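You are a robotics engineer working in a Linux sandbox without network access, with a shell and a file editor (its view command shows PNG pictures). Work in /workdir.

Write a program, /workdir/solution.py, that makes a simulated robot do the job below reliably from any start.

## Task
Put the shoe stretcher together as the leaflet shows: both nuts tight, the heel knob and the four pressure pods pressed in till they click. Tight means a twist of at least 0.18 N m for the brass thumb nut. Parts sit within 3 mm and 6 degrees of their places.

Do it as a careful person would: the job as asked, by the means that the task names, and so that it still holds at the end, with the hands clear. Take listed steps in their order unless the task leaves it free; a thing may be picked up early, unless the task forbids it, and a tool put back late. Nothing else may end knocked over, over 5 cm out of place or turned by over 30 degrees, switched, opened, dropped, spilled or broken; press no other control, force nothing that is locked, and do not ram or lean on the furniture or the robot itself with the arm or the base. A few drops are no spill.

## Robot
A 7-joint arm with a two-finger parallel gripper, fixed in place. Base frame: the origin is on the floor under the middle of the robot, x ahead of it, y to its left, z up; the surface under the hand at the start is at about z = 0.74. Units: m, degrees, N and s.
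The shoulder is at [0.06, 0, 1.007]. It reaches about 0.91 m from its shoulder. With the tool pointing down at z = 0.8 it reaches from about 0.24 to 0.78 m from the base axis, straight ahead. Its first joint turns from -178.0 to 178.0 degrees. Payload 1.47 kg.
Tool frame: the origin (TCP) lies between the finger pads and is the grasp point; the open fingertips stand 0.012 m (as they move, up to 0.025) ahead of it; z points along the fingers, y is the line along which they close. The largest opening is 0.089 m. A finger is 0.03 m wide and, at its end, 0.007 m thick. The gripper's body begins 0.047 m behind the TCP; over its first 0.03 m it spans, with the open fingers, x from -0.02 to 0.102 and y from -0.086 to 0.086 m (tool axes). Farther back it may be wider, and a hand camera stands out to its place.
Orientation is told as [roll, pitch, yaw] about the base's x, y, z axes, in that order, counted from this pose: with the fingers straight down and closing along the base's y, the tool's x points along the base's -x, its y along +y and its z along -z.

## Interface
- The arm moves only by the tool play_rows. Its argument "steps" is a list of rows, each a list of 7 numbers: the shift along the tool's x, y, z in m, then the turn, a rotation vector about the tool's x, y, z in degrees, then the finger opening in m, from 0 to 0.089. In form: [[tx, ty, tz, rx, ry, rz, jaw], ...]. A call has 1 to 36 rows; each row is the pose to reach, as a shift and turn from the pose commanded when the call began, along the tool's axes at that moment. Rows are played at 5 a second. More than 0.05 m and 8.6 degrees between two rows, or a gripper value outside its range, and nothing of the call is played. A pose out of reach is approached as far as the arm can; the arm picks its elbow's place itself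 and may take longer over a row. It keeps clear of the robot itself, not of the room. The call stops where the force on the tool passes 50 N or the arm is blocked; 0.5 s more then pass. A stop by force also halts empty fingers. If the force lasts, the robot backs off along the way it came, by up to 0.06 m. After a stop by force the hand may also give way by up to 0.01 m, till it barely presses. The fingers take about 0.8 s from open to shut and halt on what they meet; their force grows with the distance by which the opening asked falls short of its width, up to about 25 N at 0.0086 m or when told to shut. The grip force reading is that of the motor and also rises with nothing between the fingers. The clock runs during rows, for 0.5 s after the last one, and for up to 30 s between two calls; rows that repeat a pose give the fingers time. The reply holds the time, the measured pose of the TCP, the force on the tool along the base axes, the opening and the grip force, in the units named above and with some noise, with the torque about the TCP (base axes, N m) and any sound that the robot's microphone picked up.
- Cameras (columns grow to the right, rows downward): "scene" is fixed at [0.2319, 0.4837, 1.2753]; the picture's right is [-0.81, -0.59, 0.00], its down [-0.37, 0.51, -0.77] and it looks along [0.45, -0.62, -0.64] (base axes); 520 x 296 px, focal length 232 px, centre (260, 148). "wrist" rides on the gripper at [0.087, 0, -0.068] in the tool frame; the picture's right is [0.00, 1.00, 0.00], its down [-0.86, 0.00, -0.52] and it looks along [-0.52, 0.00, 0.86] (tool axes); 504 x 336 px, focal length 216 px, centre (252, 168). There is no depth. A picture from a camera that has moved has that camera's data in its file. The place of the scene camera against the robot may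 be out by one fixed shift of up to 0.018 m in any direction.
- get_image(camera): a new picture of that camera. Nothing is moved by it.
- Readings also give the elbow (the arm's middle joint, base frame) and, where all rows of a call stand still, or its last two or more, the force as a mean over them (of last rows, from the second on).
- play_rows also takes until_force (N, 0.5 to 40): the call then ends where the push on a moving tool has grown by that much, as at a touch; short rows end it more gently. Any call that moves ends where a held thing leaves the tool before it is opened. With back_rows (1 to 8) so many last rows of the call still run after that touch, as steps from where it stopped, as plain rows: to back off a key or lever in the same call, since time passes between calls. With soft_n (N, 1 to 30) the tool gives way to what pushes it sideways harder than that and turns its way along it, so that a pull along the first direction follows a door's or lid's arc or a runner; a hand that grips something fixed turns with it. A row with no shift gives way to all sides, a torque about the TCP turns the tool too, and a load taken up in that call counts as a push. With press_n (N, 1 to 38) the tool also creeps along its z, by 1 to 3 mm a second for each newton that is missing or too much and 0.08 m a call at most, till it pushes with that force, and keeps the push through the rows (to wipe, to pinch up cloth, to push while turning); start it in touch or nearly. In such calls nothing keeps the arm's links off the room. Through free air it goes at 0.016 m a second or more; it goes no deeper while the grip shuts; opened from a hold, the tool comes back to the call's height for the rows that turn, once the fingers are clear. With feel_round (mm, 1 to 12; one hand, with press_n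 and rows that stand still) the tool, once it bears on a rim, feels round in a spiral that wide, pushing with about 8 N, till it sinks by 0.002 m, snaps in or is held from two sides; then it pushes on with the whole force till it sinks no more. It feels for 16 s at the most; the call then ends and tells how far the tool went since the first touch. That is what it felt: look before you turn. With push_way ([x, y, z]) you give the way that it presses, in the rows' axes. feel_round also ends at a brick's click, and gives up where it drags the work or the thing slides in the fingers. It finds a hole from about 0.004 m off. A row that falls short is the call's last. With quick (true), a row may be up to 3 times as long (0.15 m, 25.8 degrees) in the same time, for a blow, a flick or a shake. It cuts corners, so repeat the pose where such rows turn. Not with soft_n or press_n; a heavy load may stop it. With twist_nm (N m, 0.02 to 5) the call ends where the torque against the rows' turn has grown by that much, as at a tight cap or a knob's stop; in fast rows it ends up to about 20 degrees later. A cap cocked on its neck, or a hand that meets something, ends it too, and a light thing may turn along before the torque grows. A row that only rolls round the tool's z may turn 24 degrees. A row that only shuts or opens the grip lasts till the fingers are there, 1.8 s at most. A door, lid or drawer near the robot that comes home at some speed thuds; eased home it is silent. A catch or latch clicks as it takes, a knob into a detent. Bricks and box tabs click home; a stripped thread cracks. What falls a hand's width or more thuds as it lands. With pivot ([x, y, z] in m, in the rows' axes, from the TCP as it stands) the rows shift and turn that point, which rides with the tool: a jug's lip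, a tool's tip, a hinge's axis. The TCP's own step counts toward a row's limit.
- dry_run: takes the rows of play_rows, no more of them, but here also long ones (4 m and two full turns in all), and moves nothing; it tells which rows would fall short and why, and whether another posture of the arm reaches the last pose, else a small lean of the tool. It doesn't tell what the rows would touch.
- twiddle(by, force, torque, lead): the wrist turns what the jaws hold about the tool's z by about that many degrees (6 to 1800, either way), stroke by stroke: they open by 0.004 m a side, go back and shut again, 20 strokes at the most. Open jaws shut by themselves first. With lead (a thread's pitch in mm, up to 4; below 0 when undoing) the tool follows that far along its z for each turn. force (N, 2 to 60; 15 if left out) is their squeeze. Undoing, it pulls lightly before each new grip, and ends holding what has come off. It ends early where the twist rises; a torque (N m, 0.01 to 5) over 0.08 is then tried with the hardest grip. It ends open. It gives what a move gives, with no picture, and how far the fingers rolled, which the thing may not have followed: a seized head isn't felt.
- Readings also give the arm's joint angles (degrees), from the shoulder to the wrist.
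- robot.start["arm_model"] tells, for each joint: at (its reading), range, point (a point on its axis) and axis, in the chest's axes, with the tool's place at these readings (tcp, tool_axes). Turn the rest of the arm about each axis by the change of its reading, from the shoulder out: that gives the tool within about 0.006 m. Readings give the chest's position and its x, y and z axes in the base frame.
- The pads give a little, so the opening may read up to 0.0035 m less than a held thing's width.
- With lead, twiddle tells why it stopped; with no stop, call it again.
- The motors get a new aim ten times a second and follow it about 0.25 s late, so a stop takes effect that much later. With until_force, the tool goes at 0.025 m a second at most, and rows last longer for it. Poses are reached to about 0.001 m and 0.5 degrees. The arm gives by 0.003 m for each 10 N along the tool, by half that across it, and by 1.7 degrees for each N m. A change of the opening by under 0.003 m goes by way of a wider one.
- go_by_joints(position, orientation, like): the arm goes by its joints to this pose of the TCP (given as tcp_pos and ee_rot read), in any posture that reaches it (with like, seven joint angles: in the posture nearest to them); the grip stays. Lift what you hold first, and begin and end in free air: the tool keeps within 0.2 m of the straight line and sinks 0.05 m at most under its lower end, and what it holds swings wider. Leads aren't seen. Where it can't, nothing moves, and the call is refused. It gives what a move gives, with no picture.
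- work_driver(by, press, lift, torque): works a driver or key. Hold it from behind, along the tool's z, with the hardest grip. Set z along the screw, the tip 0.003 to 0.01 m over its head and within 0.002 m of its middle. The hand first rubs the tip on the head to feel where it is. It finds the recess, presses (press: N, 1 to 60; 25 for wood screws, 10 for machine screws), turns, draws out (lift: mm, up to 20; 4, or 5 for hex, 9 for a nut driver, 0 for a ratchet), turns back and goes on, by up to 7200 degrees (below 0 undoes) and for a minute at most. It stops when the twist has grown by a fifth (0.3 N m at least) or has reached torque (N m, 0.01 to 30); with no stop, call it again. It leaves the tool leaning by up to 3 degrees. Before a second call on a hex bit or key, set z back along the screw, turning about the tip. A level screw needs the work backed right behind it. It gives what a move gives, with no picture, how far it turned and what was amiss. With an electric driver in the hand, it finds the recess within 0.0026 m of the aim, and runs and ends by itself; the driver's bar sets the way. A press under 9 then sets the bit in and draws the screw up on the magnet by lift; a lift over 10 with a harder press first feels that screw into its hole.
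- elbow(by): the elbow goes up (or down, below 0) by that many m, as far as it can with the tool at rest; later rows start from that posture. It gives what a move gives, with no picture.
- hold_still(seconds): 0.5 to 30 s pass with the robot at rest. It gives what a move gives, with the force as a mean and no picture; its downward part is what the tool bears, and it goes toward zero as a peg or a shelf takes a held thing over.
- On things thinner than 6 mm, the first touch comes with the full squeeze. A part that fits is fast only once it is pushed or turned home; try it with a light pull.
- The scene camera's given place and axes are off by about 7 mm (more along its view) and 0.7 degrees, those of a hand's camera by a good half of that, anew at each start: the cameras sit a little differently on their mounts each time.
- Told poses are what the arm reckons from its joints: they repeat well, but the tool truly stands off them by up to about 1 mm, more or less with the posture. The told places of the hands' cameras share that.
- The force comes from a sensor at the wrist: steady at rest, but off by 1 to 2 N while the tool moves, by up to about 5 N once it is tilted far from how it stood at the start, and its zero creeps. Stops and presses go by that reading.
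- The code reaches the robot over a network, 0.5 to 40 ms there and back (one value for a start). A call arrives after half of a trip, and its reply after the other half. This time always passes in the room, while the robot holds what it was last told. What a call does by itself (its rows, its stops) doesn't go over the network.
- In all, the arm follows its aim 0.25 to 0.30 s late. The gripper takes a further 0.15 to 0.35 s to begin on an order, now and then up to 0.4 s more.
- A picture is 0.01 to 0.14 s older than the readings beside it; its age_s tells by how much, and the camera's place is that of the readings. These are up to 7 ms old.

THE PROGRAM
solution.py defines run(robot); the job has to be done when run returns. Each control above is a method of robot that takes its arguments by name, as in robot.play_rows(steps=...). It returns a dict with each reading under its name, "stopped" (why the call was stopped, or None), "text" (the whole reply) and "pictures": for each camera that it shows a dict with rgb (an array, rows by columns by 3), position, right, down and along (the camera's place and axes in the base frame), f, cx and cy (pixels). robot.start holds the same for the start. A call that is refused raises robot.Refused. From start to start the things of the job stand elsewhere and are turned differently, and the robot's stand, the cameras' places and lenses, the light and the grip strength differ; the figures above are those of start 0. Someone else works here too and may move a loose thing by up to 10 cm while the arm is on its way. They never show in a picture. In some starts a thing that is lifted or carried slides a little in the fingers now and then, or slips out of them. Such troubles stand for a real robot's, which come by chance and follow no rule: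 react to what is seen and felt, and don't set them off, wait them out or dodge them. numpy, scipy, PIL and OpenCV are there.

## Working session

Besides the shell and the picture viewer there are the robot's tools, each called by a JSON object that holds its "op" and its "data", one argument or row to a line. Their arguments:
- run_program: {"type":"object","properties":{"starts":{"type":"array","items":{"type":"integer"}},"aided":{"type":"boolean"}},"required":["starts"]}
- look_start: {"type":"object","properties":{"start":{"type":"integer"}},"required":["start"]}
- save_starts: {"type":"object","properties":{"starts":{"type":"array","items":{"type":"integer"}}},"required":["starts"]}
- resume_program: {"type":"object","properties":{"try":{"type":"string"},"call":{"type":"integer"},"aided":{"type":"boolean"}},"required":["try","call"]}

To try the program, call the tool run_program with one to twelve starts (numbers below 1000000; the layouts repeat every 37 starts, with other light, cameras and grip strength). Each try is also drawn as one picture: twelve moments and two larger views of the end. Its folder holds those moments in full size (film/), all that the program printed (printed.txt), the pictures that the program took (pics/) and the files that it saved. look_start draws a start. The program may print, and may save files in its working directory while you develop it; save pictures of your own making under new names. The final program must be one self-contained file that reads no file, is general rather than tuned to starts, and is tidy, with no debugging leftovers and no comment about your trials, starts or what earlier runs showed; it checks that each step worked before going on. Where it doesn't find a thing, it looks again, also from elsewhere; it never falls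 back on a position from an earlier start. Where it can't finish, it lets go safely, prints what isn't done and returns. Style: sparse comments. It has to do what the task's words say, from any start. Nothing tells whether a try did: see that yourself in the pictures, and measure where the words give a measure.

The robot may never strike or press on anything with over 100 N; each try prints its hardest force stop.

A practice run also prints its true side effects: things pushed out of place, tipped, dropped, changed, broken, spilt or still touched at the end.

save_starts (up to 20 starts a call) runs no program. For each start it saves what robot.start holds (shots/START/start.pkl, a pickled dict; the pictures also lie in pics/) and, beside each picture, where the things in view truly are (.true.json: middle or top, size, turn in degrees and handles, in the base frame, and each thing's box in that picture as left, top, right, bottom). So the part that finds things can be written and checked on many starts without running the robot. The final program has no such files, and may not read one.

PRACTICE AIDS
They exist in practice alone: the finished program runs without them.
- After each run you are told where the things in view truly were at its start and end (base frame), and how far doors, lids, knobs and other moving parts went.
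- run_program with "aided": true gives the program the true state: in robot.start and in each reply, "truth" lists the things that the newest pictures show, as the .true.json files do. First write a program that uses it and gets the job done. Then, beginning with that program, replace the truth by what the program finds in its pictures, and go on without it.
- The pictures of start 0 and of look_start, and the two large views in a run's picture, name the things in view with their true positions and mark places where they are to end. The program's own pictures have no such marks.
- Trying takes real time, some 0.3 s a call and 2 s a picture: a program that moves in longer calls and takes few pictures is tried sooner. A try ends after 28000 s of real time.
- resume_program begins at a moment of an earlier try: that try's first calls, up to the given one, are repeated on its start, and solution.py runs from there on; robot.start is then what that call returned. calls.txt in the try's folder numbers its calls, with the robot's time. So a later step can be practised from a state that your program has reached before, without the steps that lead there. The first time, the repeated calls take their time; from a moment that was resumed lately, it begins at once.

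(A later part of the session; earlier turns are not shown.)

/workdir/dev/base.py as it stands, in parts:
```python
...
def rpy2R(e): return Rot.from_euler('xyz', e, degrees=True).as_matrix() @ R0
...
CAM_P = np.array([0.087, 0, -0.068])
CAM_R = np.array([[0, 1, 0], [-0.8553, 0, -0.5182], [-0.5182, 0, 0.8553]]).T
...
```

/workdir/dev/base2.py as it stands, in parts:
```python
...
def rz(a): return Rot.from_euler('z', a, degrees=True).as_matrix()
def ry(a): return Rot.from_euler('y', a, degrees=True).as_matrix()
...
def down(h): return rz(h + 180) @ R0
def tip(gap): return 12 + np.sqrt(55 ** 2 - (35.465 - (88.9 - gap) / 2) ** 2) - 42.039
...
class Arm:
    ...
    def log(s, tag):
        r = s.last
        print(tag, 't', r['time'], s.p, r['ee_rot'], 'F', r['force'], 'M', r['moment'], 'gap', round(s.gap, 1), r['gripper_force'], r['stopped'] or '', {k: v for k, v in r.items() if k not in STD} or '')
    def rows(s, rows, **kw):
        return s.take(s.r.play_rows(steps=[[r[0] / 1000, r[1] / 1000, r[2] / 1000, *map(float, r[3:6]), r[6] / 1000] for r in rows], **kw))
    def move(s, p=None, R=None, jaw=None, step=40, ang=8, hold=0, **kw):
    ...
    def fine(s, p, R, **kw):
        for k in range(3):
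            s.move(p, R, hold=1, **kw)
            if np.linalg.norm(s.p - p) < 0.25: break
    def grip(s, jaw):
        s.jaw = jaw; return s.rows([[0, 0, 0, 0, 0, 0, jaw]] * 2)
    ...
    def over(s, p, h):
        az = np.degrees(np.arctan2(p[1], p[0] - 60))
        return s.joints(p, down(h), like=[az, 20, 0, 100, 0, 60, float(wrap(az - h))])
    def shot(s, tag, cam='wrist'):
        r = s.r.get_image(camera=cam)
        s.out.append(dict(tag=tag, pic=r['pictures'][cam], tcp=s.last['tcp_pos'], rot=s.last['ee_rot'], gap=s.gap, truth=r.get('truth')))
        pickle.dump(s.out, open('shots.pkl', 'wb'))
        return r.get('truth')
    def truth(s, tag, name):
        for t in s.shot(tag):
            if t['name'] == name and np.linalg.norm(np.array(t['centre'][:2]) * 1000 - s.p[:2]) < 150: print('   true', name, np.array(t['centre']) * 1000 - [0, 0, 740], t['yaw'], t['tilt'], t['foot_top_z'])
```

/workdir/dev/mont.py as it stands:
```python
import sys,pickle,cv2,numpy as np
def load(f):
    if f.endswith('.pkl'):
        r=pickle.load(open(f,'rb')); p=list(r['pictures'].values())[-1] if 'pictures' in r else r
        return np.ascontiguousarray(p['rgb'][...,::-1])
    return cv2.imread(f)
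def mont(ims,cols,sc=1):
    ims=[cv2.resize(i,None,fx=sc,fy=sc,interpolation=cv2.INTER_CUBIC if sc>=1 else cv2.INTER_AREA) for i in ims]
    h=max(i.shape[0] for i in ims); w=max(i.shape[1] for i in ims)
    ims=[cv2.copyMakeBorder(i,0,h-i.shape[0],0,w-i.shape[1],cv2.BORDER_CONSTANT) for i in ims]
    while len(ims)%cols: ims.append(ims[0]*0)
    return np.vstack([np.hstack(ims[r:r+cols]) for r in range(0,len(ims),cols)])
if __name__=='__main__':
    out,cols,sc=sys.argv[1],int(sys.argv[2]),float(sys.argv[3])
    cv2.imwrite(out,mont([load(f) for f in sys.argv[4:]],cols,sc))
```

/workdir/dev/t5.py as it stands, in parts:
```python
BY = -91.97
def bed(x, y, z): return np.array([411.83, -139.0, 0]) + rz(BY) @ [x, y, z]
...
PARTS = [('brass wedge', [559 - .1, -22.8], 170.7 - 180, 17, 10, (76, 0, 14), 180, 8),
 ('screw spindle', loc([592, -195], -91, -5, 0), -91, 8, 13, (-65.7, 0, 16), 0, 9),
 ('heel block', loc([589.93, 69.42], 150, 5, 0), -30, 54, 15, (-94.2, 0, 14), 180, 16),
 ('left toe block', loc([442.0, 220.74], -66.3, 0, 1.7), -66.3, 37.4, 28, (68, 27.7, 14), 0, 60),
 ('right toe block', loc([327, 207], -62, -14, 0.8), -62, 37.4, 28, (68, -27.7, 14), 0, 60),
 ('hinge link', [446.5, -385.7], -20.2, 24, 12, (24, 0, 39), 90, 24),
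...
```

View /workdir/pics/m1.png

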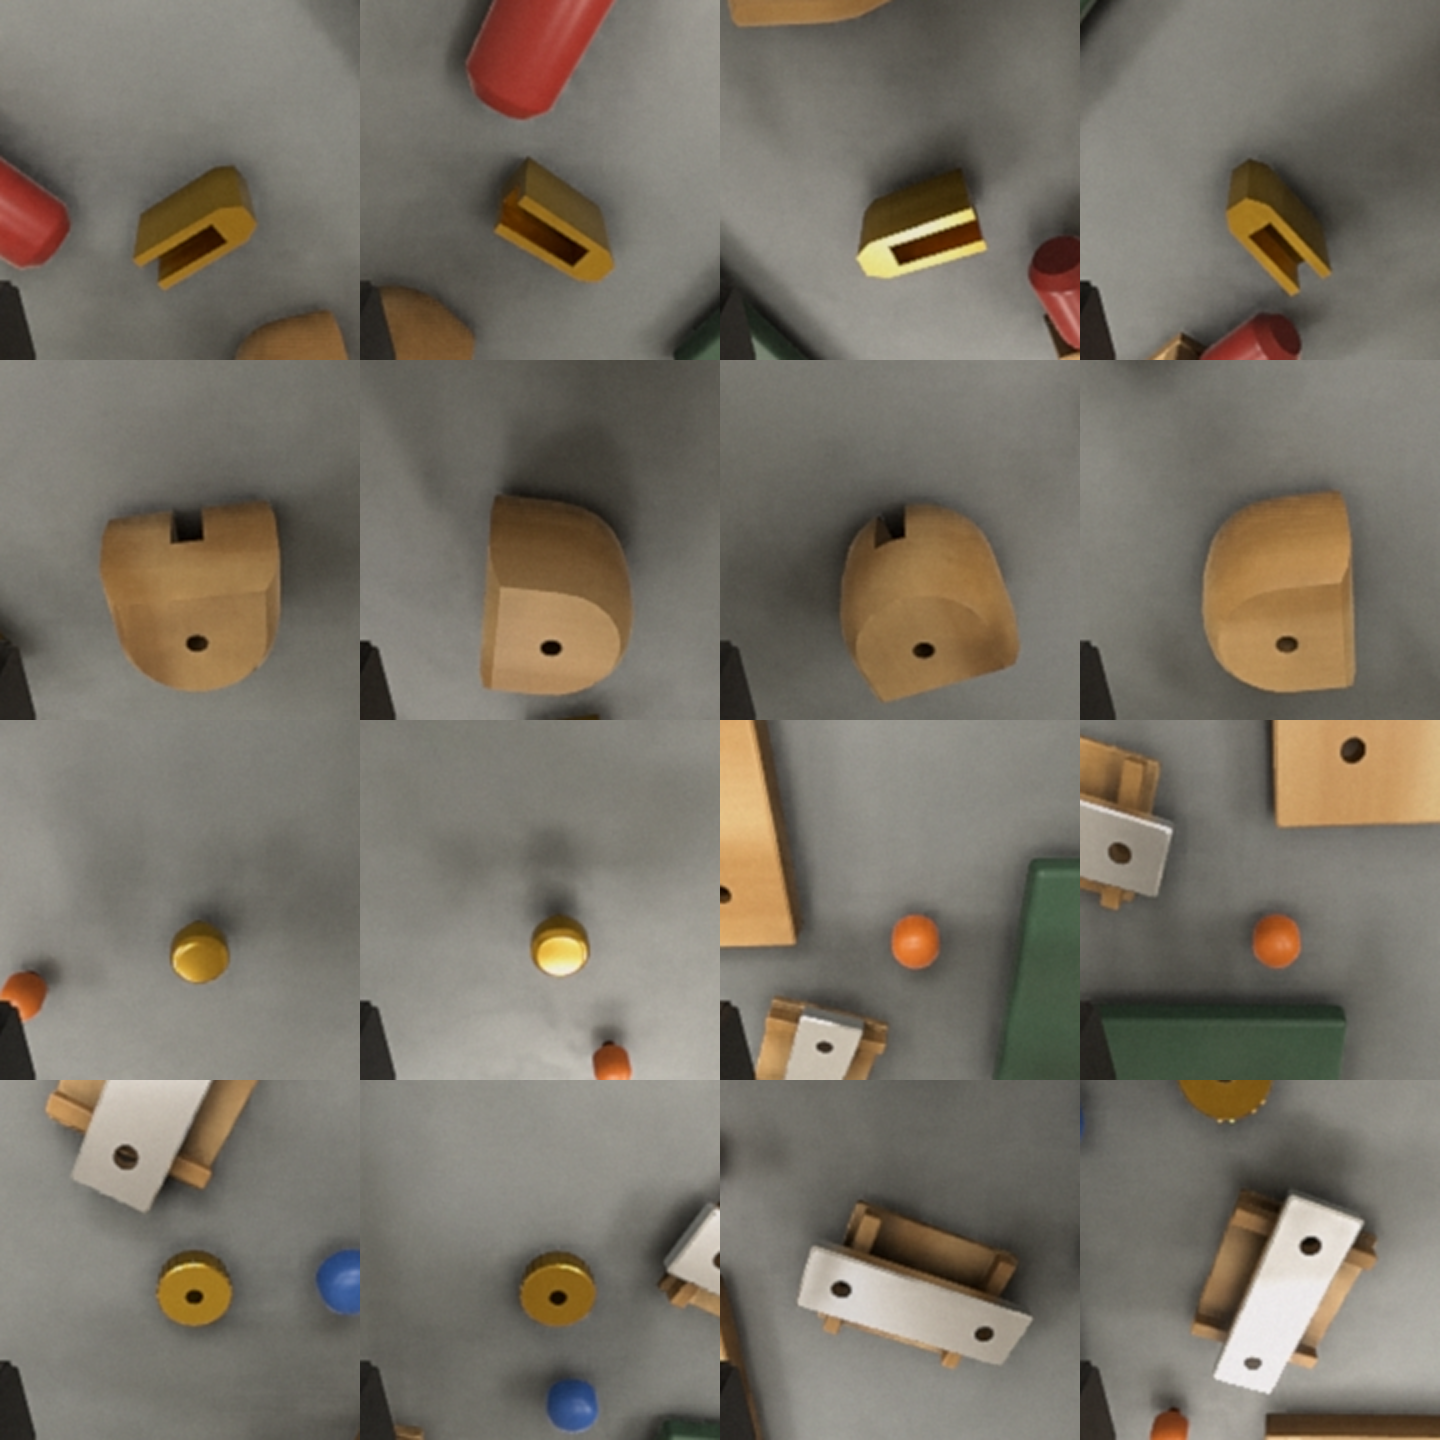

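```bash
cd /workdir; python3 - <<'E'
import pickle,json,glob,numpy as np
for s in (0,3):
    r=pickle.load(open(f'shots/{s}/start.pkl','rb'))
    print({k:v for k,v in r.items() if k not in('pictures','text')})
print(r['pictures']['wrist'].keys())
for f in sorted(glob.glob('runs/01[01]*/things.pkl')):
    T=pickle.load(open(f,'rb'))
    P=[t for t in T if t['size'][2]<0.047 and 'rest' not in t['name'] and 'rack' not in t['name']]
    o=[]
    for t in T:
        if 'carton' in t['name']: o.append(round(min(np.linalg.norm(np.subtract(t['centre'],p['centre'])[:2]) for p in P),2))
    print(f,o,sorted(set(t['name'] for t in T if t not in P)-{'leaflet','pod rack','link rest','spindle rest','stretcher bed'}))
E
cat > dev/t8.py <<'E'
def run(robot):
    a = Arm(robot); L = open('log.txt', 'w')
    a.over([450, -100, 250], -10)
    for name, xy, zc in (('wedge', (559, -23), 13), ('heel', (592, 69), 22), ('toe', (450, 209), 18), ('blue', (507, -317), 10), ('orange', (376, -340), 10), ('knob', (543, -530), 11), ('nut', (520, -369), 5), ('handle', (594, -90), 20)):
        az = np.degrees(np.arctan2(xy[1], xy[0] - 60))
        a.over([*xy, 130], az + 150)
        for tilt, hs in ((30, (150, 105, 60, 15, -30, -75, -120, -160)), (-25, (-140, -50, 40, 130))):
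            for h in hs:
                R = rz(az + h) @ ry(tilt) @ down(0)
                view = R @ [-.5182, 0, .8553]
                p = np.array([*xy, zc]) - view * (160 if tilt > 0 else 175) - R @ [87, 0, -68]
                p[2] = max(p[2], 68 if name in ('blue', 'orange', 'knob', 'nut') else 100)
                if np.hypot(p[0] - 60, p[1]) > 640 and tilt > 0 and abs(h) < 70 and name in ('handle', 'wedge', 'heel'): continue
                a.move(p, R, jaw=89, hold=1); a.shot(name)
                print(name, tilt, h, a.p - p, a.last['stopped'], file=L)
        a.move(a.p + [0, 0, 40])
E
cat dev/base2.py dev/t8.py > solution.py
```

```text
{'stopped': None, 'time': 0.0, 'tcp_pos': [0.4554, -0.0844, 1.0712], 'ee_rot': [0.0, 0.0, 0.0], 'force': [0.0, 0.0, 0.0], 'moment': [0.0, 0.0, 0.0], 'finger_gap': 0.0888, 'gripper_force': 0.1, 'joint angles': [-97.7, -43.9, 59.2, 112.3, 36.6, 93.2, 135.0], 'elbow': [0.129, 0.1759, 1.2368], 'chest position': [-0.0, 0.0001, 1.0071], 'chest axes': [[1.0, -0.0002, 0.0], [0.0002, 1.0, 0.0], [0.0, 0.0, 1.0]], 'arm_model': {'at': [-97.73, -43.91, 59.2, 112.25, 36.63, 93.17, 135.01], 'range': [[-175.0, 175.0], [-116.0, 118.0], [-175.0, 175.0], [-3.0, 181.0], [-175.0, 175.0], [-95.0, 178.0], [-175.0, 175.0]], 'point': [[0.06, 0.0, 0.0], [0.06, 0.0, 0.0], [0.0873, 0.2014, 0.2111], [0.1294, 0.1761, 0.2297], [0.4016, -0.0304, 0.311], [0.4016, -0.0304, 0.311], [0.4554, -0.0841, 0.214]], 'axis': [[0.0, 0.0, 1.0], [0.9909, -0.1346, 0.0], [0.0933, 0.6873, 0.7204], [0.5907, 0.5442, -0.5957], [0.7064, -0.7056, 0.0559], [0.7067, 0.7076, 0.0], [0.0004, -0.0004, -1.0]], 'slides': [False, False, False, False, False, False, False], 'tcp': [0.4555, -0.0842, 0.0642], 'tool_axes': [[-1.0, -0.0005, -0.0004], [-0.0005, 1.0, -0.0004], [0.0004, -0.0004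, -1.0]]}}
{'stopped': None, 'time': 0.0, 'tcp_pos': [0.2701, -0.3524, 1.012], 'ee_rot': [0.0, -0.1, -0.1], 'force': [0.0, 0.0, 0.0], 'moment': [0.0, 0.0, 0.0], 'finger_gap': 0.0888, 'gripper_force': 0.0, 'joint angles': [-57.9, -12.9, -1.1, 123.1, -0.2, 69.8, 121.1], 'elbow': [0.0523, 0.0112, 1.304], 'chest position': [-0.0, 0.0, 1.0071], 'chest axes': [[1.0, -0.0002, 0.0], [0.0002, 1.0, 0.0], [0.0, 0.0, 1.0]], 'arm_model': {'at': [-57.95, -12.86, -1.14, 123.06, -0.22, 69.76, 121.08], 'range': [[-175.0, 175.0], [-116.0, 118.0], [-175.0, 175.0], [-3.0, 181.0], [-175.0, 175.0], [-95.0, 178.0], [-175.0, 175.0]], 'point': [[0.06, 0.0, 0.0], [0.06, 0.0, 0.0], [0.0254, 0.0553, 0.2857], [0.0517, 0.0113, 0.2973], [0.2308, -0.2872, 0.2518], [0.2308, -0.2872, 0.2518], [0.2701, -0.3524, 0.1548]], 'axis': [[0.0, 0.0, 1.0], [0.8476, 0.5307, 0.0], [-0.1181, 0.1886, 0.9749], [0.8577, 0.5141, 0.0044], [0.4838, -0.8042, -0.3454], [0.857, 0.5152, 0.0008], [0.001, -0.0001, -1.0]], 'slides': [False, False, False, False, False, False, False], 'tcp': [0.2702, -0.3524, 0.005], 'tool_axes': [[-1.0, 0.0011, -0.001], [0.0011, 1.0, -0.0001], [0.001, -0.0001, -1.0]]}}
dict_keys(['position', 'right', 'down', 'along', 'f', 'cx', 'cy', 'age_s', 'rgb'])
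runs/010_start1/things.pkl [] []
runs/010_start10/things.pkl [np.float64(0.38)] ['leather balm carton']
runs/010_start11/things.pkl [] []
runs/010_start13/things.pkl [np.float64(0.42)] ['leather balm carton']
runs/010_start2/things.pkl [] []
runs/010_start3/things.pkl [] []
runs/010_start4/things.pkl [] []
runs/010_start5/things.pkl [np.float64(0.34)] ['leather balm carton']
runs/010_start6/things.pkl [] []
runs/010_start7/things.pkl [] []
runs/010_start8/things.pkl [] []
runs/010_start9/things.pkl [] []
runs/011_start0/things.pkl [] []
runs/011_start12/things.pkl [] []
runs/011_start14/things.pkl [] []
runs/011_start15/things.pkl [] []
runs/011_start16/things.pkl [] []
runs/011_start17/things.pkl [] []
runs/011_start18/things.pkl [] []
runs/011_start19/things.pkl [] []
runs/011_start37/things.pkl [] []
runs/011_start41/things.pkl [] []
```

```bash
cd /workdir; python3 - <<'E'
import pickle
r=pickle.load(open('shots/0/start.pkl','rb')); print(r['pictures']['scene']['position'])
for s in (0,37): print([(t['name'][:6],t['centre'][:2],t['yaw']) for t in pickle.load(open(f'runs/011_start{s}/things.pkl','rb'))])
E
python3 - <<'E'
t8=open('/workdir/dev/t8.py').read().replace('def run(','def turn(').replace("68 if name in ('blue', ","82 if name == 'blue' else 68 if name in (")
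t5=open('/workdir/dev/t5.py').read()
t5=t5[:t5.index('def run')]
t5+='''
def press(robot):
    a = Arm(robot)
    a.over([450, -100, 250], -10)
    for k, (name, xy, h, w, zt, dest, dh, above) in enumerate(PARTS):
        if k in (0, 1, 5, 6, 7): continue
        a.move([*xy, 130], down(h), jaw=w + 14); a.move([*xy, 70])
        g = np.array([*xy, zt + tip(w)])
        a.fine(g, down(h), step=15); a.grip(0); print(name, a.gap)
        a.move(g + [0, 0, 85], step=20)
        e = bed(*dest) + [0, 0, g[2]]; R = down(BY + dh)
        a.move([*e[:2], a.p[2]], R, step=30); a.fine(e + [0, 0, above + 3], R, step=15); a.truth('above ' + name, name); print('   aim', e)
        a.move(e - [0, 0, 2], R, step=3, until_force=3); a.log('  touch')
        if k < 8:
            if a.p[2] > e[2] + 2.2: a.rows([[0, 0, 0, 0, 0, 0, 0]] * 5, press_n=8, feel_round=4); a.log('  felt')
        elif k == 10:
            a.rows([[0, 0, 0, 0, 0, 0, 0]] * 5, press_n=25, feel_round=4); a.log('  felt')
        else:
            a.truth('touch', name)
            for f in (6, 12, 20, 30):
                a.rows([[0, 0, 0, 0, 0, 0, 0]] * 8, press_n=f); a.log('  press %d' % f)
        a.truth('in', name)
        if k >= 8:
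            for dz in (4, 4, 2, 1, 1, 1):
                a.move(a.p + [0, 0, dz], R, hold=2); print('   pull', a.p[2], a.last['force'])
                if a.last['force'][2] < -2: break
        a.grip(w + 6)
        a.move(a.p + [0, 0, 60], step=20); a.truth('put', name)
def run(robot):
    if abs(robot.start['pictures']['scene']['position'][0] - 0.2319) < 2e-4: turn(robot)
    else: press(robot)
'''
open('/workdir/dev/t8.py','w').write(t8+t5)
E
cat dev/base2.py dev/t8.py > solution.py
```

```text
[0.2319 0.4837 1.2753]
[('stretc', [0.412, -0.139], -92.0), ('brass ', [0.559, -0.022], 170.0), ('screw ', [0.592, -0.195], -91.0), ('heel b', [0.592, 0.069], 150.0), ('hinge ', [0.447, -0.385], -110.0), ('left t', [0.45, 0.209], -66.0), ('right ', [0.327, 0.207], -62.0), ('brass ', [0.52, -0.369], -83.0), ('blue p', [0.268, -0.199], -117.0), ('brass ', [0.654, -0.43], 104.0), ('blue p', [0.507, -0.317], 169.0), ('orange', [0.376, -0.34], 180.0), ('heel k', [0.543, -0.53], -37.0), ('spindl', [0.591, -0.192], -91.0), ('link r', [0.447, -0.385], -110.0), ('leafle', [0.829, -0.165], -84.0), ('orange', [0.476, -0.551], -98.0), ('pod ra', [0.333, -0.45], -90.0)]
[('stretc', [0.412, -0.139], -92.0), ('brass ', [0.559, -0.022], 170.0), ('screw ', [0.592, -0.195], -91.0), ('heel b', [0.592, 0.069], 150.0), ('hinge ', [0.447, -0.385], -110.0), ('left t', [0.45, 0.209], -66.0), ('right ', [0.327, 0.207], -62.0), ('brass ', [0.52, -0.369], -83.0), ('blue p', [0.268, -0.199], -117.0), ('orange', [0.476, -0.551], -98.0), ('brass ', [0.654, -0.43], 104.0), ('blue p', [0.507, -0.317], 169.0), ('orange', [0.376, -0.339], 180.0), ('heel k', [0.543, -0.53], -37.0), ('spindl', [0.592, -0.191], -91.0), ('pod ra', [0.333, -0.45], -90.0), ('link r', [0.447, -0.385], -110.0), ('leafle', [0.829, -0.165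], -84.0)]
```

{"op": "run_program", "data": {
  "starts": [0,37],
  "aided": true
}}

```text
start 0: the program ran to its end; ended at 250 s after 209 calls; force stops 0; side effects: none; picture: runs/012_start0/film.png
truly, at the start (base frame, m): stretcher bed middle [0.412, -0.139, 0.776], turned -92.0 degrees; brass wedge middle [0.559, -0.022, 0.753], turned 170.0 degrees; screw spindle middle [0.592, -0.195, 0.76], turned -91.0 degrees; heel block middle [0.592, 0.069, 0.762], turned 150.0 degrees; hinge link middle [0.447, -0.385, 0.754], turned -110.0 degrees; left toe block middle [0.45, 0.209, 0.758], turned -66.0 degrees; right toe block middle [0.327, 0.207, 0.758], turned -62.0 degrees; brass thumb nut middle [0.52, -0.369, 0.745], turned -83.0 degrees; blue pressure pod middle [0.268, -0.199, 0.75], turned -117.0 degrees; brass thumb nut middle [0.654, -0.43, 0.745], turned 104.0 degrees; blue pressure pod middle [0.507, -0.317, 0.75], turned 169.0 degrees; orange pressure pod middle [0.376, -0.34, 0.75], turned 180.0 degrees; heel knob middle [0.543, -0.53, 0.751], turned -37.0 degrees; spindle rest middle [0.591, -0.192, 0.752], turned -91.0 degrees; link rest middle [0.447, -0.385, 0.745], turned -110.0 degrees; leaflet middle [0.829, -0.165, 0.873], turned -84.0 degrees
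truly, at the end (base frame, m): stretcher bed middle [0.412, -0.139, 0.776], turned -92.0 degrees; brass wedge middle [0.559, -0.022, 0.753], turned 170.0 degrees; screw spindle middle [0.592, -0.195, 0.76], turned -91.0 degrees; heel block middle [0.592, 0.069, 0.762], turned 150.0 degrees; hinge link middle [0.447, -0.385, 0.754], turned -110.0 degrees; left toe block middle [0.45, 0.209, 0.758], turned -66.0 degrees; right toe block middle [0.327, 0.207, 0.758], turned -62.0 degrees; brass thumb nut middle [0.52, -0.369, 0.745], turned -83.0 degrees; blue pressure pod middle [0.268, -0.199, 0.75], turned -117.0 degrees; blue pressure pod middle [0.507, -0.317, 0.75], turned 169.0 degrees; spindle rest middle [0.591, -0.192, 0.752], turned -91.0 degrees; leaflet middle [0.829, -0.165, 0.873], turned -84.0 degrees; link rest middle [0.447, -0.385, 0.745], turned -110.0 degrees

start 37: the program ran to its end; ended at 252 s after 161 calls; force stops 2, the hardest at 50 N; side effects: none; picture: runs/012_start37/film.png
truly, at the start (base frame, m): stretcher bed middle [0.412, -0.139, 0.776], turned -92.0 degrees; brass wedge middle [0.559, -0.022, 0.753], turned 170.0 degrees; screw spindle middle [0.592, -0.195, 0.76], turned -91.0 degrees; heel block middle [0.592, 0.069, 0.762], turned 150.0 degrees; hinge link middle [0.447, -0.385, 0.754], turned -110.0 degrees; left toe block middle [0.45, 0.209, 0.758], turned -66.0 degrees; right toe block middle [0.327, 0.207, 0.758], turned -62.0 degrees; brass thumb nut middle [0.52, -0.369, 0.745], turned -83.0 degrees; blue pressure pod middle [0.268, -0.199, 0.75], turned -117.0 degrees; orange pressure pod middle [0.476, -0.551, 0.75], turned -98.0 degrees; brass thumb nut middle [0.654, -0.43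, 0.745], turned 104.0 degrees; blue pressure pod middle [0.507, -0.317, 0.75], turned 169.0 degrees; orange pressure pod middle [0.376, -0.339, 0.75], turned 180.0 degrees; heel knob middle [0.543, -0.53, 0.751], turned -37.0 degrees; spindle rest middle [0.592, -0.191, 0.752], turned -91.0 degrees
truly, at the end (base frame, m): stretcher bed middle [0.416, -0.159, 0.776], turned -93.0 degrees; brass wedge middle [0.559, -0.022, 0.753], turned 170.0 degrees; screw spindle middle [0.592, -0.195, 0.76], turned -91.0 degrees; heel block middle [0.423, -0.058, 0.777], turned -93.0 degrees; hinge link middle [0.447, -0.385, 0.754], turned -110.0 degrees; left toe block middle [0.456, 0.211, 0.758], turned -67.0 degrees; right toe block middle [0.254, -0.186, 0.758], turned -86.0 degrees; brass thumb nut middle [0.52, -0.369, 0.745], turned -83.0 degrees; orange pressure pod middle [0.476, -0.551, 0.75], turned -98.0 degrees; brass thumb nut middle [0.654, -0.43, 0.745], turned 104.0 degrees; blue pressure pod middle [0.386, -0.207, 0.765], turned 170.0 degrees; orange pressure pod middle [0.382, -0.35, 0.748], turned -171.0 degrees; heel knob middle [0.29, 0.157, 0.75], turned -101.0 degrees; link rest middle [0.447, -0.385, 0.745], turned -110.0 degrees; spindle rest middle [0.592, -0.191, 0.752], turned -91.0 degrees; pod rack middle [0.333, -0.45, 0.747], turned -90.0 degrees
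blue pressure pod [ 507. -317.   10.] 169.0 0 [0.74, 0.761]
blue pressure pod 20.8
   true blue pressure pod [ 383. -205.   65.] 168.0 0 [0.795, 0.816]
   aim [ 383.51 -206.07   75.94]
  touch t 187.1 [ 384.3 -206.1   73.7] [-0.2, -0.1, 88.2] F [0.1, 0.0, 0.3] M [0.01, 0.0, 0.02] gap 20.8 28.2  {'stops so far': '1, the hardest at 50 N'}
  felt t 205.7 [ 384.7 -206.1   50. ] [0.0, 0.2, 88.2] F [-1.0, 2.1, 9.3] M [0.13, 0.03, 0.01] gap 20.8 28.3  {'mean force': [-0.51, -0.26, 7.42], 'the tool went since the first touch': [0.0004, 0.0003, 0.0], 'stops so far': '1, the hardest at 50 N'}
   true blue pressure pod [ 385. -206.   25.] 168.0 0 [0.755, 0.776]
   pull 50.90000000000009 [-0.3, -0.2, -0.3]
   pull 54.799999999999955 [-0.2, -0.2, 0.0]
   pull 56.60000000000002 [-0.1, -0.2, -0.2]
   pull 57.60000000000002 [-0.4, -0.3, -0.4]
   pull 58.69999999999993 [-0.1, -0.4, -0.2]
   pull 59.69999999999993 [-0.2, -0.1, -0.1]
   true blue pressure pod [ 384. -206.   25.] 169.0 0 [0.755, 0.776]
orange pressure pod 15.2
   true orange pressure pod [ 382. -350.    8.] -171.0 90 [0.738, 0.758]
   aim [ 428.17 -245.62   75.95]
  touch t 233.2 [ 427.8 -245.8   74.6] [-0.2, 0.1, 87.9] F [0.0, -0.3, 0.2] M [0.04, -0.02, 0.01] gap 0.0 22.9  {'stops so far': '2, the hardest at 50 N'}
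   true orange pressure pod [ 382. -350.    8.] -171.0 90 [0.738, 0.758]
  press 6 t 235.4 [ 427.5 -245.8   54.5] [-0.2, 0.1, 87.9] F [-0.3, -0.3, 0.0] M [0.05, -0.05, 0.01] gap 0.0 22.7  {'mean force': [-0.15, -0.44, -0.01], 'stops so far': '2, the hardest at 50 N'}
  press 12 t 237.5 [ 428.  -246.2   48. ] [0.2, -0.1, 87.8] F [-4.7, 2.5, 11.4] M [0.08, 0.03, 0.0] gap 0.0 22.7  {'mean force': [-4.38, 2.17, 10.05], 'stops so far': '2, the hardest at 50 N'}
  press 20 t 239.7 [ 428.  -246.1   47.9] [0.1, 0.0, 87.8] F [-7.7, 3.5, 19.5] M [0.05, 0.05, 0.01] gap 0.0 22.9  {'mean force': [-7.64, 3.45, 19.39], 'stops so far': '2, the hardest at 50 N'}
  press 30 t 241.8 [ 428.  -246.1   47.9] [0.1, 0.0, 87.7] F [-11.3, 5.9, 28.3] M [0.11, 0.12, 0.0] gap 0.0 21.8  {'mean force': [-11.7, 6.16, 29.31], 'stops so far': '2, the hardest at 50 N'}
   true orange pressure pod [ 382. -350.    8.] -171.0 90 [0.738, 0.758]
   pull 47.90000000000009 [-7.6, 3.8, 19.6]
   pull 47.90000000000009 [-4.1, 1.3, 10.7]
   pull 47.90000000000009 [-2.9, 0.6, 8.7]
   pull 48.0 [-1.4, -0.8, 3.9]
   pull 48.0 [-0.8, -0.5, 3.8]
   pull 48.0 [0.0, -1.6, 2.4]
   true orange pressure pod [ 382. -350.    8.] -171.0 90 [0.738, 0.758]
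```

```bash
cd /workdir; grep -v pull runs/012_start37/printed.txt | cut -c1-170 | head -48; cat runs/012_start0/log.txt | awk '{print}' | grep -v "\[ *-\?0\.[0-9 ]* *-\?0\.[0-9 ]* *-\?0\.[0-9 ]*\]"
```

```text
heel block 53.6
   true heel block [415. -38.  56.] -92.0 0 [0.773, 0.818]
   aim [415.07 -44.86  50.93]
  touch t 21.8 [415.5 -45.5  65.9] [0.2, -0.1, -92.0] F [0.0, 0.4, 0.8] M [-0.05, 0.04, 0.0] gap 53.6 28.0 stopped in row 3: the force on the tool changed by as much as w
  felt t 26.4 [414.8 -43.8  52. ] [-0.1, 0.0, -92.0] F [-0.7, 0.3, 0.8] M [-0.06, -0.04, -0.01] gap 53.6 28.0 stopped in row 5: it sank and bears again, or is held from t
   true heel block [415. -37.  38.] -92.0 0 [0.755, 0.8]
   true heel block [415. -37.  37.] -92.0 0 [0.755, 0.8]
left toe block 35.6
   aim [ 437.18 -207.91   66.1 ]
  touch t 52.9 [ 437.1 -208.1   63.7] [-0.2, 0.0, 88.2] F [-0.1, 0.2, 0.3] M [-0.02, -0.02, 0.01] gap 0.0 22.4  {'stops so far': '1, the hardest at 50 N'}
right toe block 36.900000000000006
   true right toe block [ 379. -221.   95.] -92.0 0 [0.816, 0.853]
   aim [ 381.81 -206.01   66.1 ]
  touch t 72.8 [ 381.4 -206.4  123.9] [-0.2, 0.2, 88.0] F [-0.7, 0.2, 0.5] M [0.02, 0.0, 0.02] gap 36.9 27.7 stopped in row 4: the force on the tool changed by as much as
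  felt t 90.0 [ 378.4 -210.7  118.7] [-0.7, 0.3, 91.2] F [1.8, -2.7, 7.4] M [0.11, -0.14, -0.07] gap 36.9 27.6  {'mean force': [-0.73, -1.39, 6.93], 'the tool went since 
   true right toe block [ 378. -222.   80.] -89.0 16 [0.782, 0.857]
   true right toe block [ 260. -189.   18.] -112.0 180 [0.74, 0.776]
heel knob 19.599999999999998
   true heel knob [416. -40.  75.] 6.0 1 [0.803, 0.826]
   aim [415.24 -39.86  85.95]
  touch t 112.0 [415.3 -40.1  96.5] [-0.1, 0.0, 178.4] F [0.2, 0.0, 0.4] M [-0.01, 0.02, 0.0] gap 19.6 28.2 stopped in row 3: the force on the tool changed by as much as 
   true heel knob [415. -40.  71.] 6.0 2 [0.8, 0.823]
  press 6 t 114.2 [416.1 -39.9  96.1] [0.0, 0.1, 178.4] F [-1.2, 0.9, 5.5] M [0.01, 0.03, 0.0] gap 19.6 28.1  {'mean force': [-1.38, 0.98, 5.35], 'stops so far': '1, the 
  press 12 t 116.4 [417.4 -39.9  95.4] [0.2, 0.1, 178.0] F [-2.1, 0.9, 11.6] M [-0.01, 0.06, 0.0] gap 19.6 28.4  {'mean force': [-2.03, 1.25, 10.66], 'stops so far': '1, 
  press 20 t 118.5 [417.1 -36.4  86.7] [-0.1, -0.1, 178.2] F [-4.0, 10.0, 17.4] M [0.25, 0.15, -0.03] gap 19.6 27.9  {'mean force': [-2.51, 5.23, 15.39], 'stops so far': 
  press 30 t 120.7 [418.5 -35.6  85. ] [0.3, 0.1, 178.2] F [-8.4, 12.3, 31.2] M [0.08, 0.22, -0.12] gap 19.6 28.1  {'mean force': [-7.4, 12.17, 28.36], 'stops so far': '1
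   true heel knob [417. -36.  64.] -1.0 29 [0.788, 0.82]
blue pressure pod 32.800000000000004
   true blue pressure pod [ 507. -317.   10.] 169.0 0 [0.74, 0.761]
   aim [ 435.48 -207.85   75.94]
  touch t 147.2 [ 434.8 -207.3   73.6] [-0.1, 0.0, 88.2] F [-0.1, 0.2, 0.3] M [-0.02, -0.02, 0.0] gap 32.8 17.0  {'stops so far': '1, the hardest at 50 N'}
   true blue pressure pod [ 507. -317.   10.] 169.0 0 [0.74, 0.761]
  press 6 t 149.3 [ 435.  -207.5   54. ] [-0.1, 0.0, 88.3] F [0.2, -0.1, 0.3] M [0.01, 0.02, 0.0] gap 32.8 17.2  {'mean force': [0.15, -0.01, 0.13], 'stops so far': '1, t
  press 12 t 151.5 [ 438.5 -207.8   39. ] [-0.8, 0.1, 88.3] F [1.4, 3.0, 11.1] M [0.07, -0.15, -0.04] gap 34.4 17.0  {'mean force': [0.66, 1.65, 6.95], 'stops so far': '1
  press 20 t 153.7 [ 445.2 -207.9   35.4] [-1.7, 0.3, 88.4] F [7.8, 3.6, 17.8] M [0.19, -0.28, -0.08] gap 37.2 14.4  {'mean force': [5.77, 3.97, 16.63], 'stops so far': '
  press 30 t 156.4 [ 443.5 -209.8   12.8] [-1.5, 0.1, 88.6] F [1.4, 3.4, 26.6] M [-0.05, 0.01, 0.01] gap 47.2 4.5  {'mean force': [5.83, 2.47, 20.97], 'stops so far': '1,
   true blue pressure pod [ 507. -317.   10.] 169.0 0 [0.74, 0.761]
   true blue pressure pod [ 507. -317.   10.] 169.0 0 [0.74, 0.761]
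blue pressure pod 20.8
   true blue pressure pod [ 383. -205.   65.] 168.0 0 [0.795, 0.816]
   aim [ 383.51 -206.07   75.94]
  touch t 187.1 [ 384.3 -206.1   73.7] [-0.2, -0.1, 88.2] F [0.1, 0.0, 0.3] M [0.01, 0.0, 0.02] gap 20.8 28.2  {'stops so far': '1, the hardest at 50 N'}
  felt t 205.7 [ 384.7 -206.1   50. ] [0.0, 0.2, 88.2] F [-1.0, 2.1, 9.3] M [0.13, 0.03, 0.01] gap 20.8 28.3  {'mean force': [-0.51, -0.26, 7.42], 'the tool went since th
   true blue pressure pod [ 385. -206.   25.] 168.0 0 [0.755, 0.776]
   true blue pressure pod [ 384. -206.   25.] 169.0 0 [0.755, 0.776]
orange pressure pod 15.2
   true orange pressure pod [ 382. -350.    8.] -171.0 90 [0.738, 0.758]
   aim [ 428.17 -245.62   75.95]
wedge 30 105 [ 0.41  1.23 -0.5 ] None
wedge -25 40 [0.58 0.22 1.1 ] None
toe 30 -120 [-1.12  0.87  0.7 ] None
blue 30 -160 [ 0.28  1.03 -0.3 ] None
orange 30 -30 [-0.6   0.2   1.33] None
orange 30 -75 [ 0.11 -0.14 -1.07] None
knob 30 60 [-11.27  14.6   -0.27] None
knob 30 15 [-6.4  38.06  0.03] None
knob 30 -30 [12.1  52.57 -1.07] None
knob 30 -75 [34.26 48.4  -0.87] None
knob 30 -120 [11.27  7.8  -1.27] None
knob 30 -160 [-1.44 -1.44  1.23] None
knob -25 -140 [-41.2   12.45  -9.28] None
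knob -25 -50 [-14.95 -22.8   -8.98] None
knob -25 130 [-13.45  17.2    0.12] None
nut 30 15 [-0.17 11.63 -0.2 ] None
nut 30 -30 [15.6  28.18  0.1 ] None
nut 30 -75 [37.33 28.17 -0.1 ] None
nut 30 -120 [51.88 11.5  -0.5 ] None
nut -25 -140 [-18.17   3.21  -3.88] None
nut -25 -50 [ 12.59 -28.07  -4.08] None
handle 30 150 [-0.19  0.63 -1.  ] None
handle -25 130 [ 0.71 -0.12 -1.1 ] None
```

View /workdir/runs/012_start37/film.png

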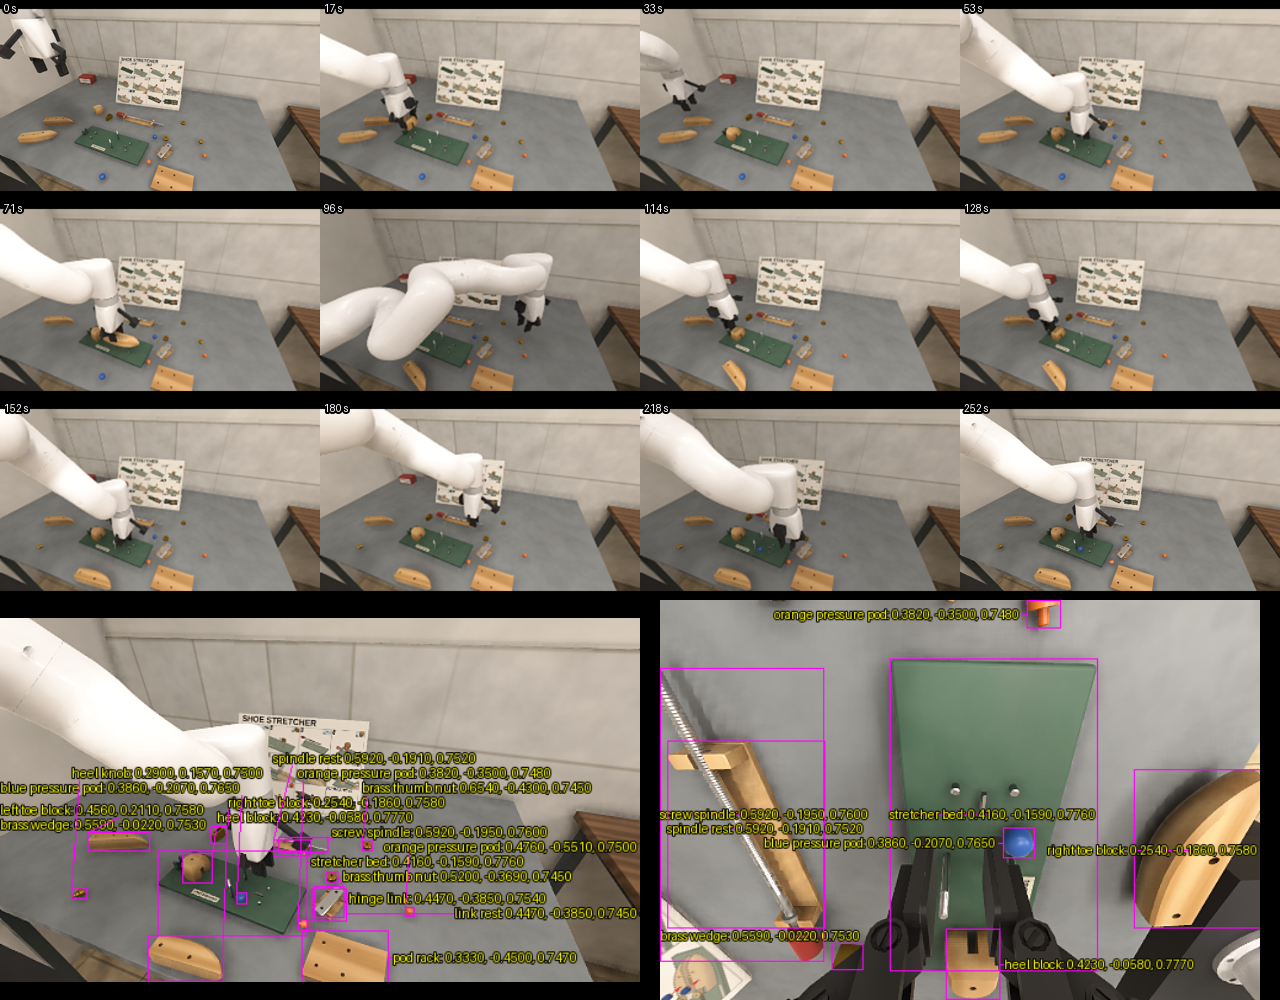

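```bash
cd /workdir; cat > /tmp/m.py <<'E'
import sys; sys.path.insert(0,'dev')
from mont import *
from base import *
S=pickle.load(open('runs/012_start0/shots.pkl','rb'))
print([(i,s['tag']) for i,s in enumerate(S) if i==0 or S[i-1]['tag']!=s['tag']],len(S))
c=np.load('dev/c6.npy')
def crop(i,P,r,sc):
    T=rpy2R(S[i]['rot']); R=T@CAM_R; t=S[i]['tcp']+T@CAM_P; R,t=R@Rot.from_rotvec(c[3:6]).as_matrix(), t+R@c[:3]
    q=(np.array(P)/1000+[0,0,.74]-t)@R; u,v=q[:2]/q[2]*216.1+[251.5,167.5]
    return cv2.resize(cv2.getRectSubPix(np.ascontiguousarray(S[i]['pic']['rgb'][...,::-1]),(2*r,2*r),(round(u)-.5,round(v)-.5)),(300,300),interpolation=cv2.INTER_CUBIC)
f={}
for i,s in enumerate(S): f.setdefault(s['tag'],i)
ims=[crop(f['wedge']+k,(559,-23,13),38,4) for k in (0,1,2,3,4)]+[crop(f['heel']+k,(592,69,22),55,4) for k in (0,1,2,3,4)]+[crop(f['toe']+k,(450,209,18),105,4) for k in (0,1,2,3,5)]
ims+=[crop(f['blue']+1,(507,-317,10),22,4),crop(f['orange']+1,(376,-340,10),22,4),crop(f['knob'],(543,-530,11),22,4),crop(f['nut']+1,(520,-369,5),24,4),crop(f['handle']+3,(594,-100,20),70,4)]
cv2.imwrite('pics/m1.png',mont(ims,5,1))
E
python3 /tmp/m.py
```

```text
[(0, 'wedge'), (12, 'heel'), (24, 'toe'), (36, 'blue'), (48, 'orange'), (60, 'knob'), (72, 'nut'), (84, 'handle')] 96
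```

View /workdir/pics/m1.png

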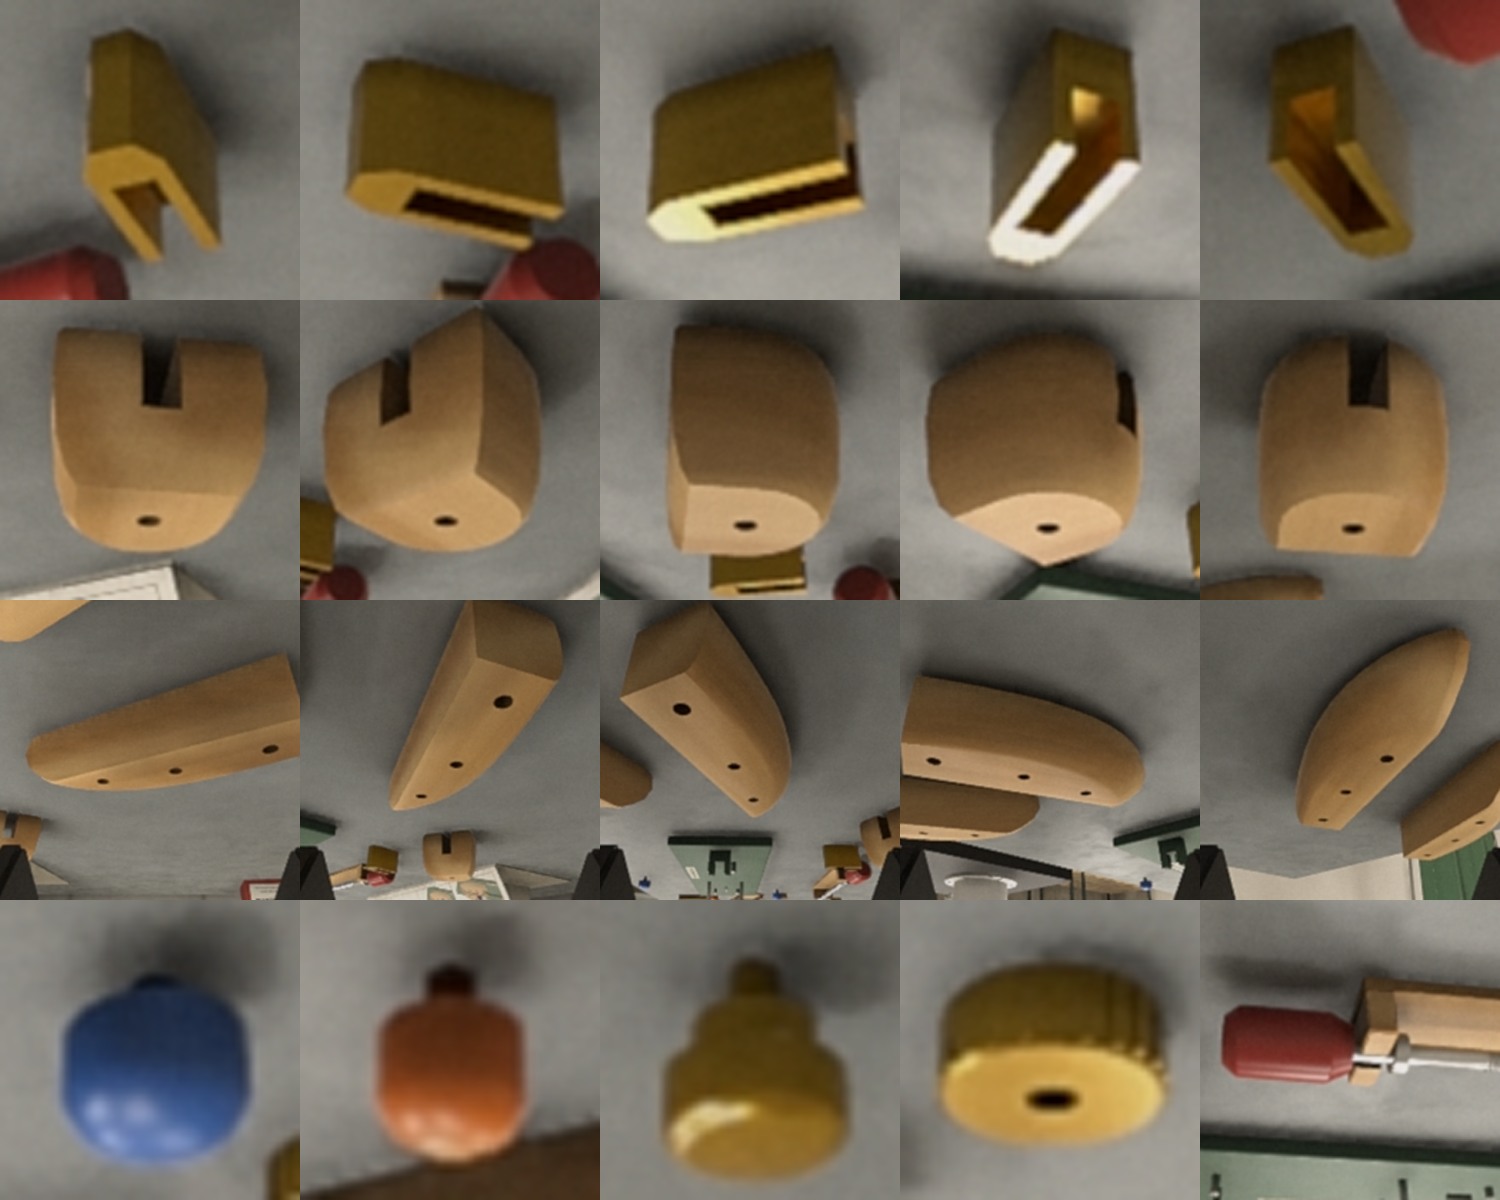

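```bash
mkdir -p /workdir/dev/src; cd /workdir/dev/src; cat > a_geo.py <<'E'
"""Assembles the shoe stretcher. Lengths are in mm, angles in degrees, z counts from the table."""
from itertools import product

import cv2
import numpy as np
from numpy.linalg import inv, norm
from scipy.spatial import ConvexHull
from scipy.spatial.transform import Rotation

TABLE = np.array([0.0, 0.0, 740.0])
SHOULDER = np.array([60.0, 0.0, 0.0])
UP = np.array([0.0, 0.0, 1.0])
OPEN = 89.0


class Unfinished(Exception):
    """A step cannot be done."""


# ---------------------------------------------------------------- geometry

def pose(turn=(0, 0, 0), at=(0, 0, 0)):
    T = np.eye(4)
    T[:3, :3] = cv2.Rodrigues(np.radians(np.asarray(turn, float)))[0]
    T[:3, 3] = at
    return T


def shift(x, y, z):
    return pose(at=(x, y, z))


def rx(angle):
    return pose((angle, 0, 0))


def ry(angle):
    return pose((0, angle, 0))


def rz(angle):
    return pose((0, 0, angle))


def turn_of(T):
    return Rotation.from_matrix(T[:3, :3]).as_rotvec(degrees=True)


def apply(T, points):
    return np.asarray(points) @ T[:3, :3].T + T[:3, 3]


def wrap(angle):
    return (angle + 180) % 360 - 180


def bearing(v):
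    return np.degrees(np.arctan2(v[1], v[0]))


def between(a, b):
    return np.degrees(np.arccos(np.clip(np.dot(a, b) / norm(a) / norm(b), -1, 1)))


def swing(a, b):
    """The shortest turn that takes direction a to direction b."""
    axis = np.cross(a, b)
    axis = axis / norm(axis) if norm(axis) > 1e-9 else np.array([0.0, 1.0, 0.0])
    return pose(axis * between(a, b))


def about(point, T):
    return shift(*point) @ T @ shift(*-np.asarray(point))


def box(xs, ys, zs):
    return np.array(list(product(xs, ys, zs)), float)


def ring(x, y, z, radius, count=20):
    a = np.linspace(0, 2 * np.pi, count, endpoint=False)
    return np.c_[x + radius * np.cos(a), y + radius * np.sin(a), np.full(count, float(z))]


def lathe(*profile, x=0, y=0):
    return np.vstack([ring(x, y, z, radius) for radius, z in profile])


def disc(radius):
    return cv2.getStructuringElement(cv2.MORPH_ELLIPSE, (2 * radius + 1, 2 * radius + 1))


E
cat > ../lib.py <<'E'
import glob, pickle, sys, time
sys.path.insert(0, '/workdir/dev')
for _f in sorted(glob.glob('/workdir/dev/src/*.py')): exec(compile(open(_f).read(), _f, 'exec'))
from mont import mont
np.set_printoptions(precision=2, suppress=True, linewidth=200)
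NOM = np.eye(4); NOM[:3, :3] = np.array([[0, 1, 0], [-.8553, 0, -.5182], [-.5182, 0, .8553]]).T; NOM[:3, 3] = [87, 0, -68]
_c = np.load('/workdir/dev/c6.npy'); M0 = NOM @ pose(np.degrees(_c[3:6]), _c[:3] * 1000)
class Cam:
    def __init__(s, m): s.mount = m.copy()
def load(run): return pickle.load(open(f'/workdir/runs/{run}/shots.pkl', 'rb'))
def mkview(s, cam): return View(s['pic'], tool_pose({'tcp_pos': s['tcp'], 'ee_rot': s['rot']}), s.get('gap', 88.8), cam)
def draw(view, items, centre=None, r=None, size=300, pts=()):
    im = np.clip(view.rgb[..., ::-1] * 120, 0, 255).astype(np.uint8)
    if centre is None: o = np.zeros(2); sc = size / 504
    else:
        o = np.round(view.project([centre])[0]) - r; sc = size / (2 * r)
        im = cv2.getRectSubPix(im, (2 * r, 2 * r), tuple(o + r - .5))
    im = cv2.resize(im, None, fx=sc, fy=sc, interpolation=cv2.INTER_CUBIC)
    for shape, T in items:
        P = outline(shape, T, view)[0]
        for u in (view.project(P) - o + .5) * sc - .5:
            cv2.circle(im, tuple(np.round(u).astype(int).tolist()), 1 if sc > 2 else 0, (255, 0, 255), -1)
    for u in pts: cv2.circle(im, tuple(np.round((u - o + .5) * sc - .5).astype(int).tolist()), 1, (0, 255, 255), -1)
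    return im
E
cd /workdir; cat > /tmp/m.py <<'E'
import sys; sys.path.insert(0,'dev')
from mont import *
S=pickle.load(open('runs/007_start0/shots.pkl','rb'))
g=lambda i: np.clip(255*(S[i]['pic']['rgb'][...,::-1]/255.)**.6,0,255).astype(np.uint8)
ims=[g(i) for i in (0,4,9,14,18,22,26,30,33)]
cv2.imwrite('pics/m1.png',mont(ims,3,1))
print(S[0].keys())
E
python3 /tmp/m.py
```

```text
dict_keys(['tag', 'pic', 'tcp', 'rot', 'gap', 'truth'])
```

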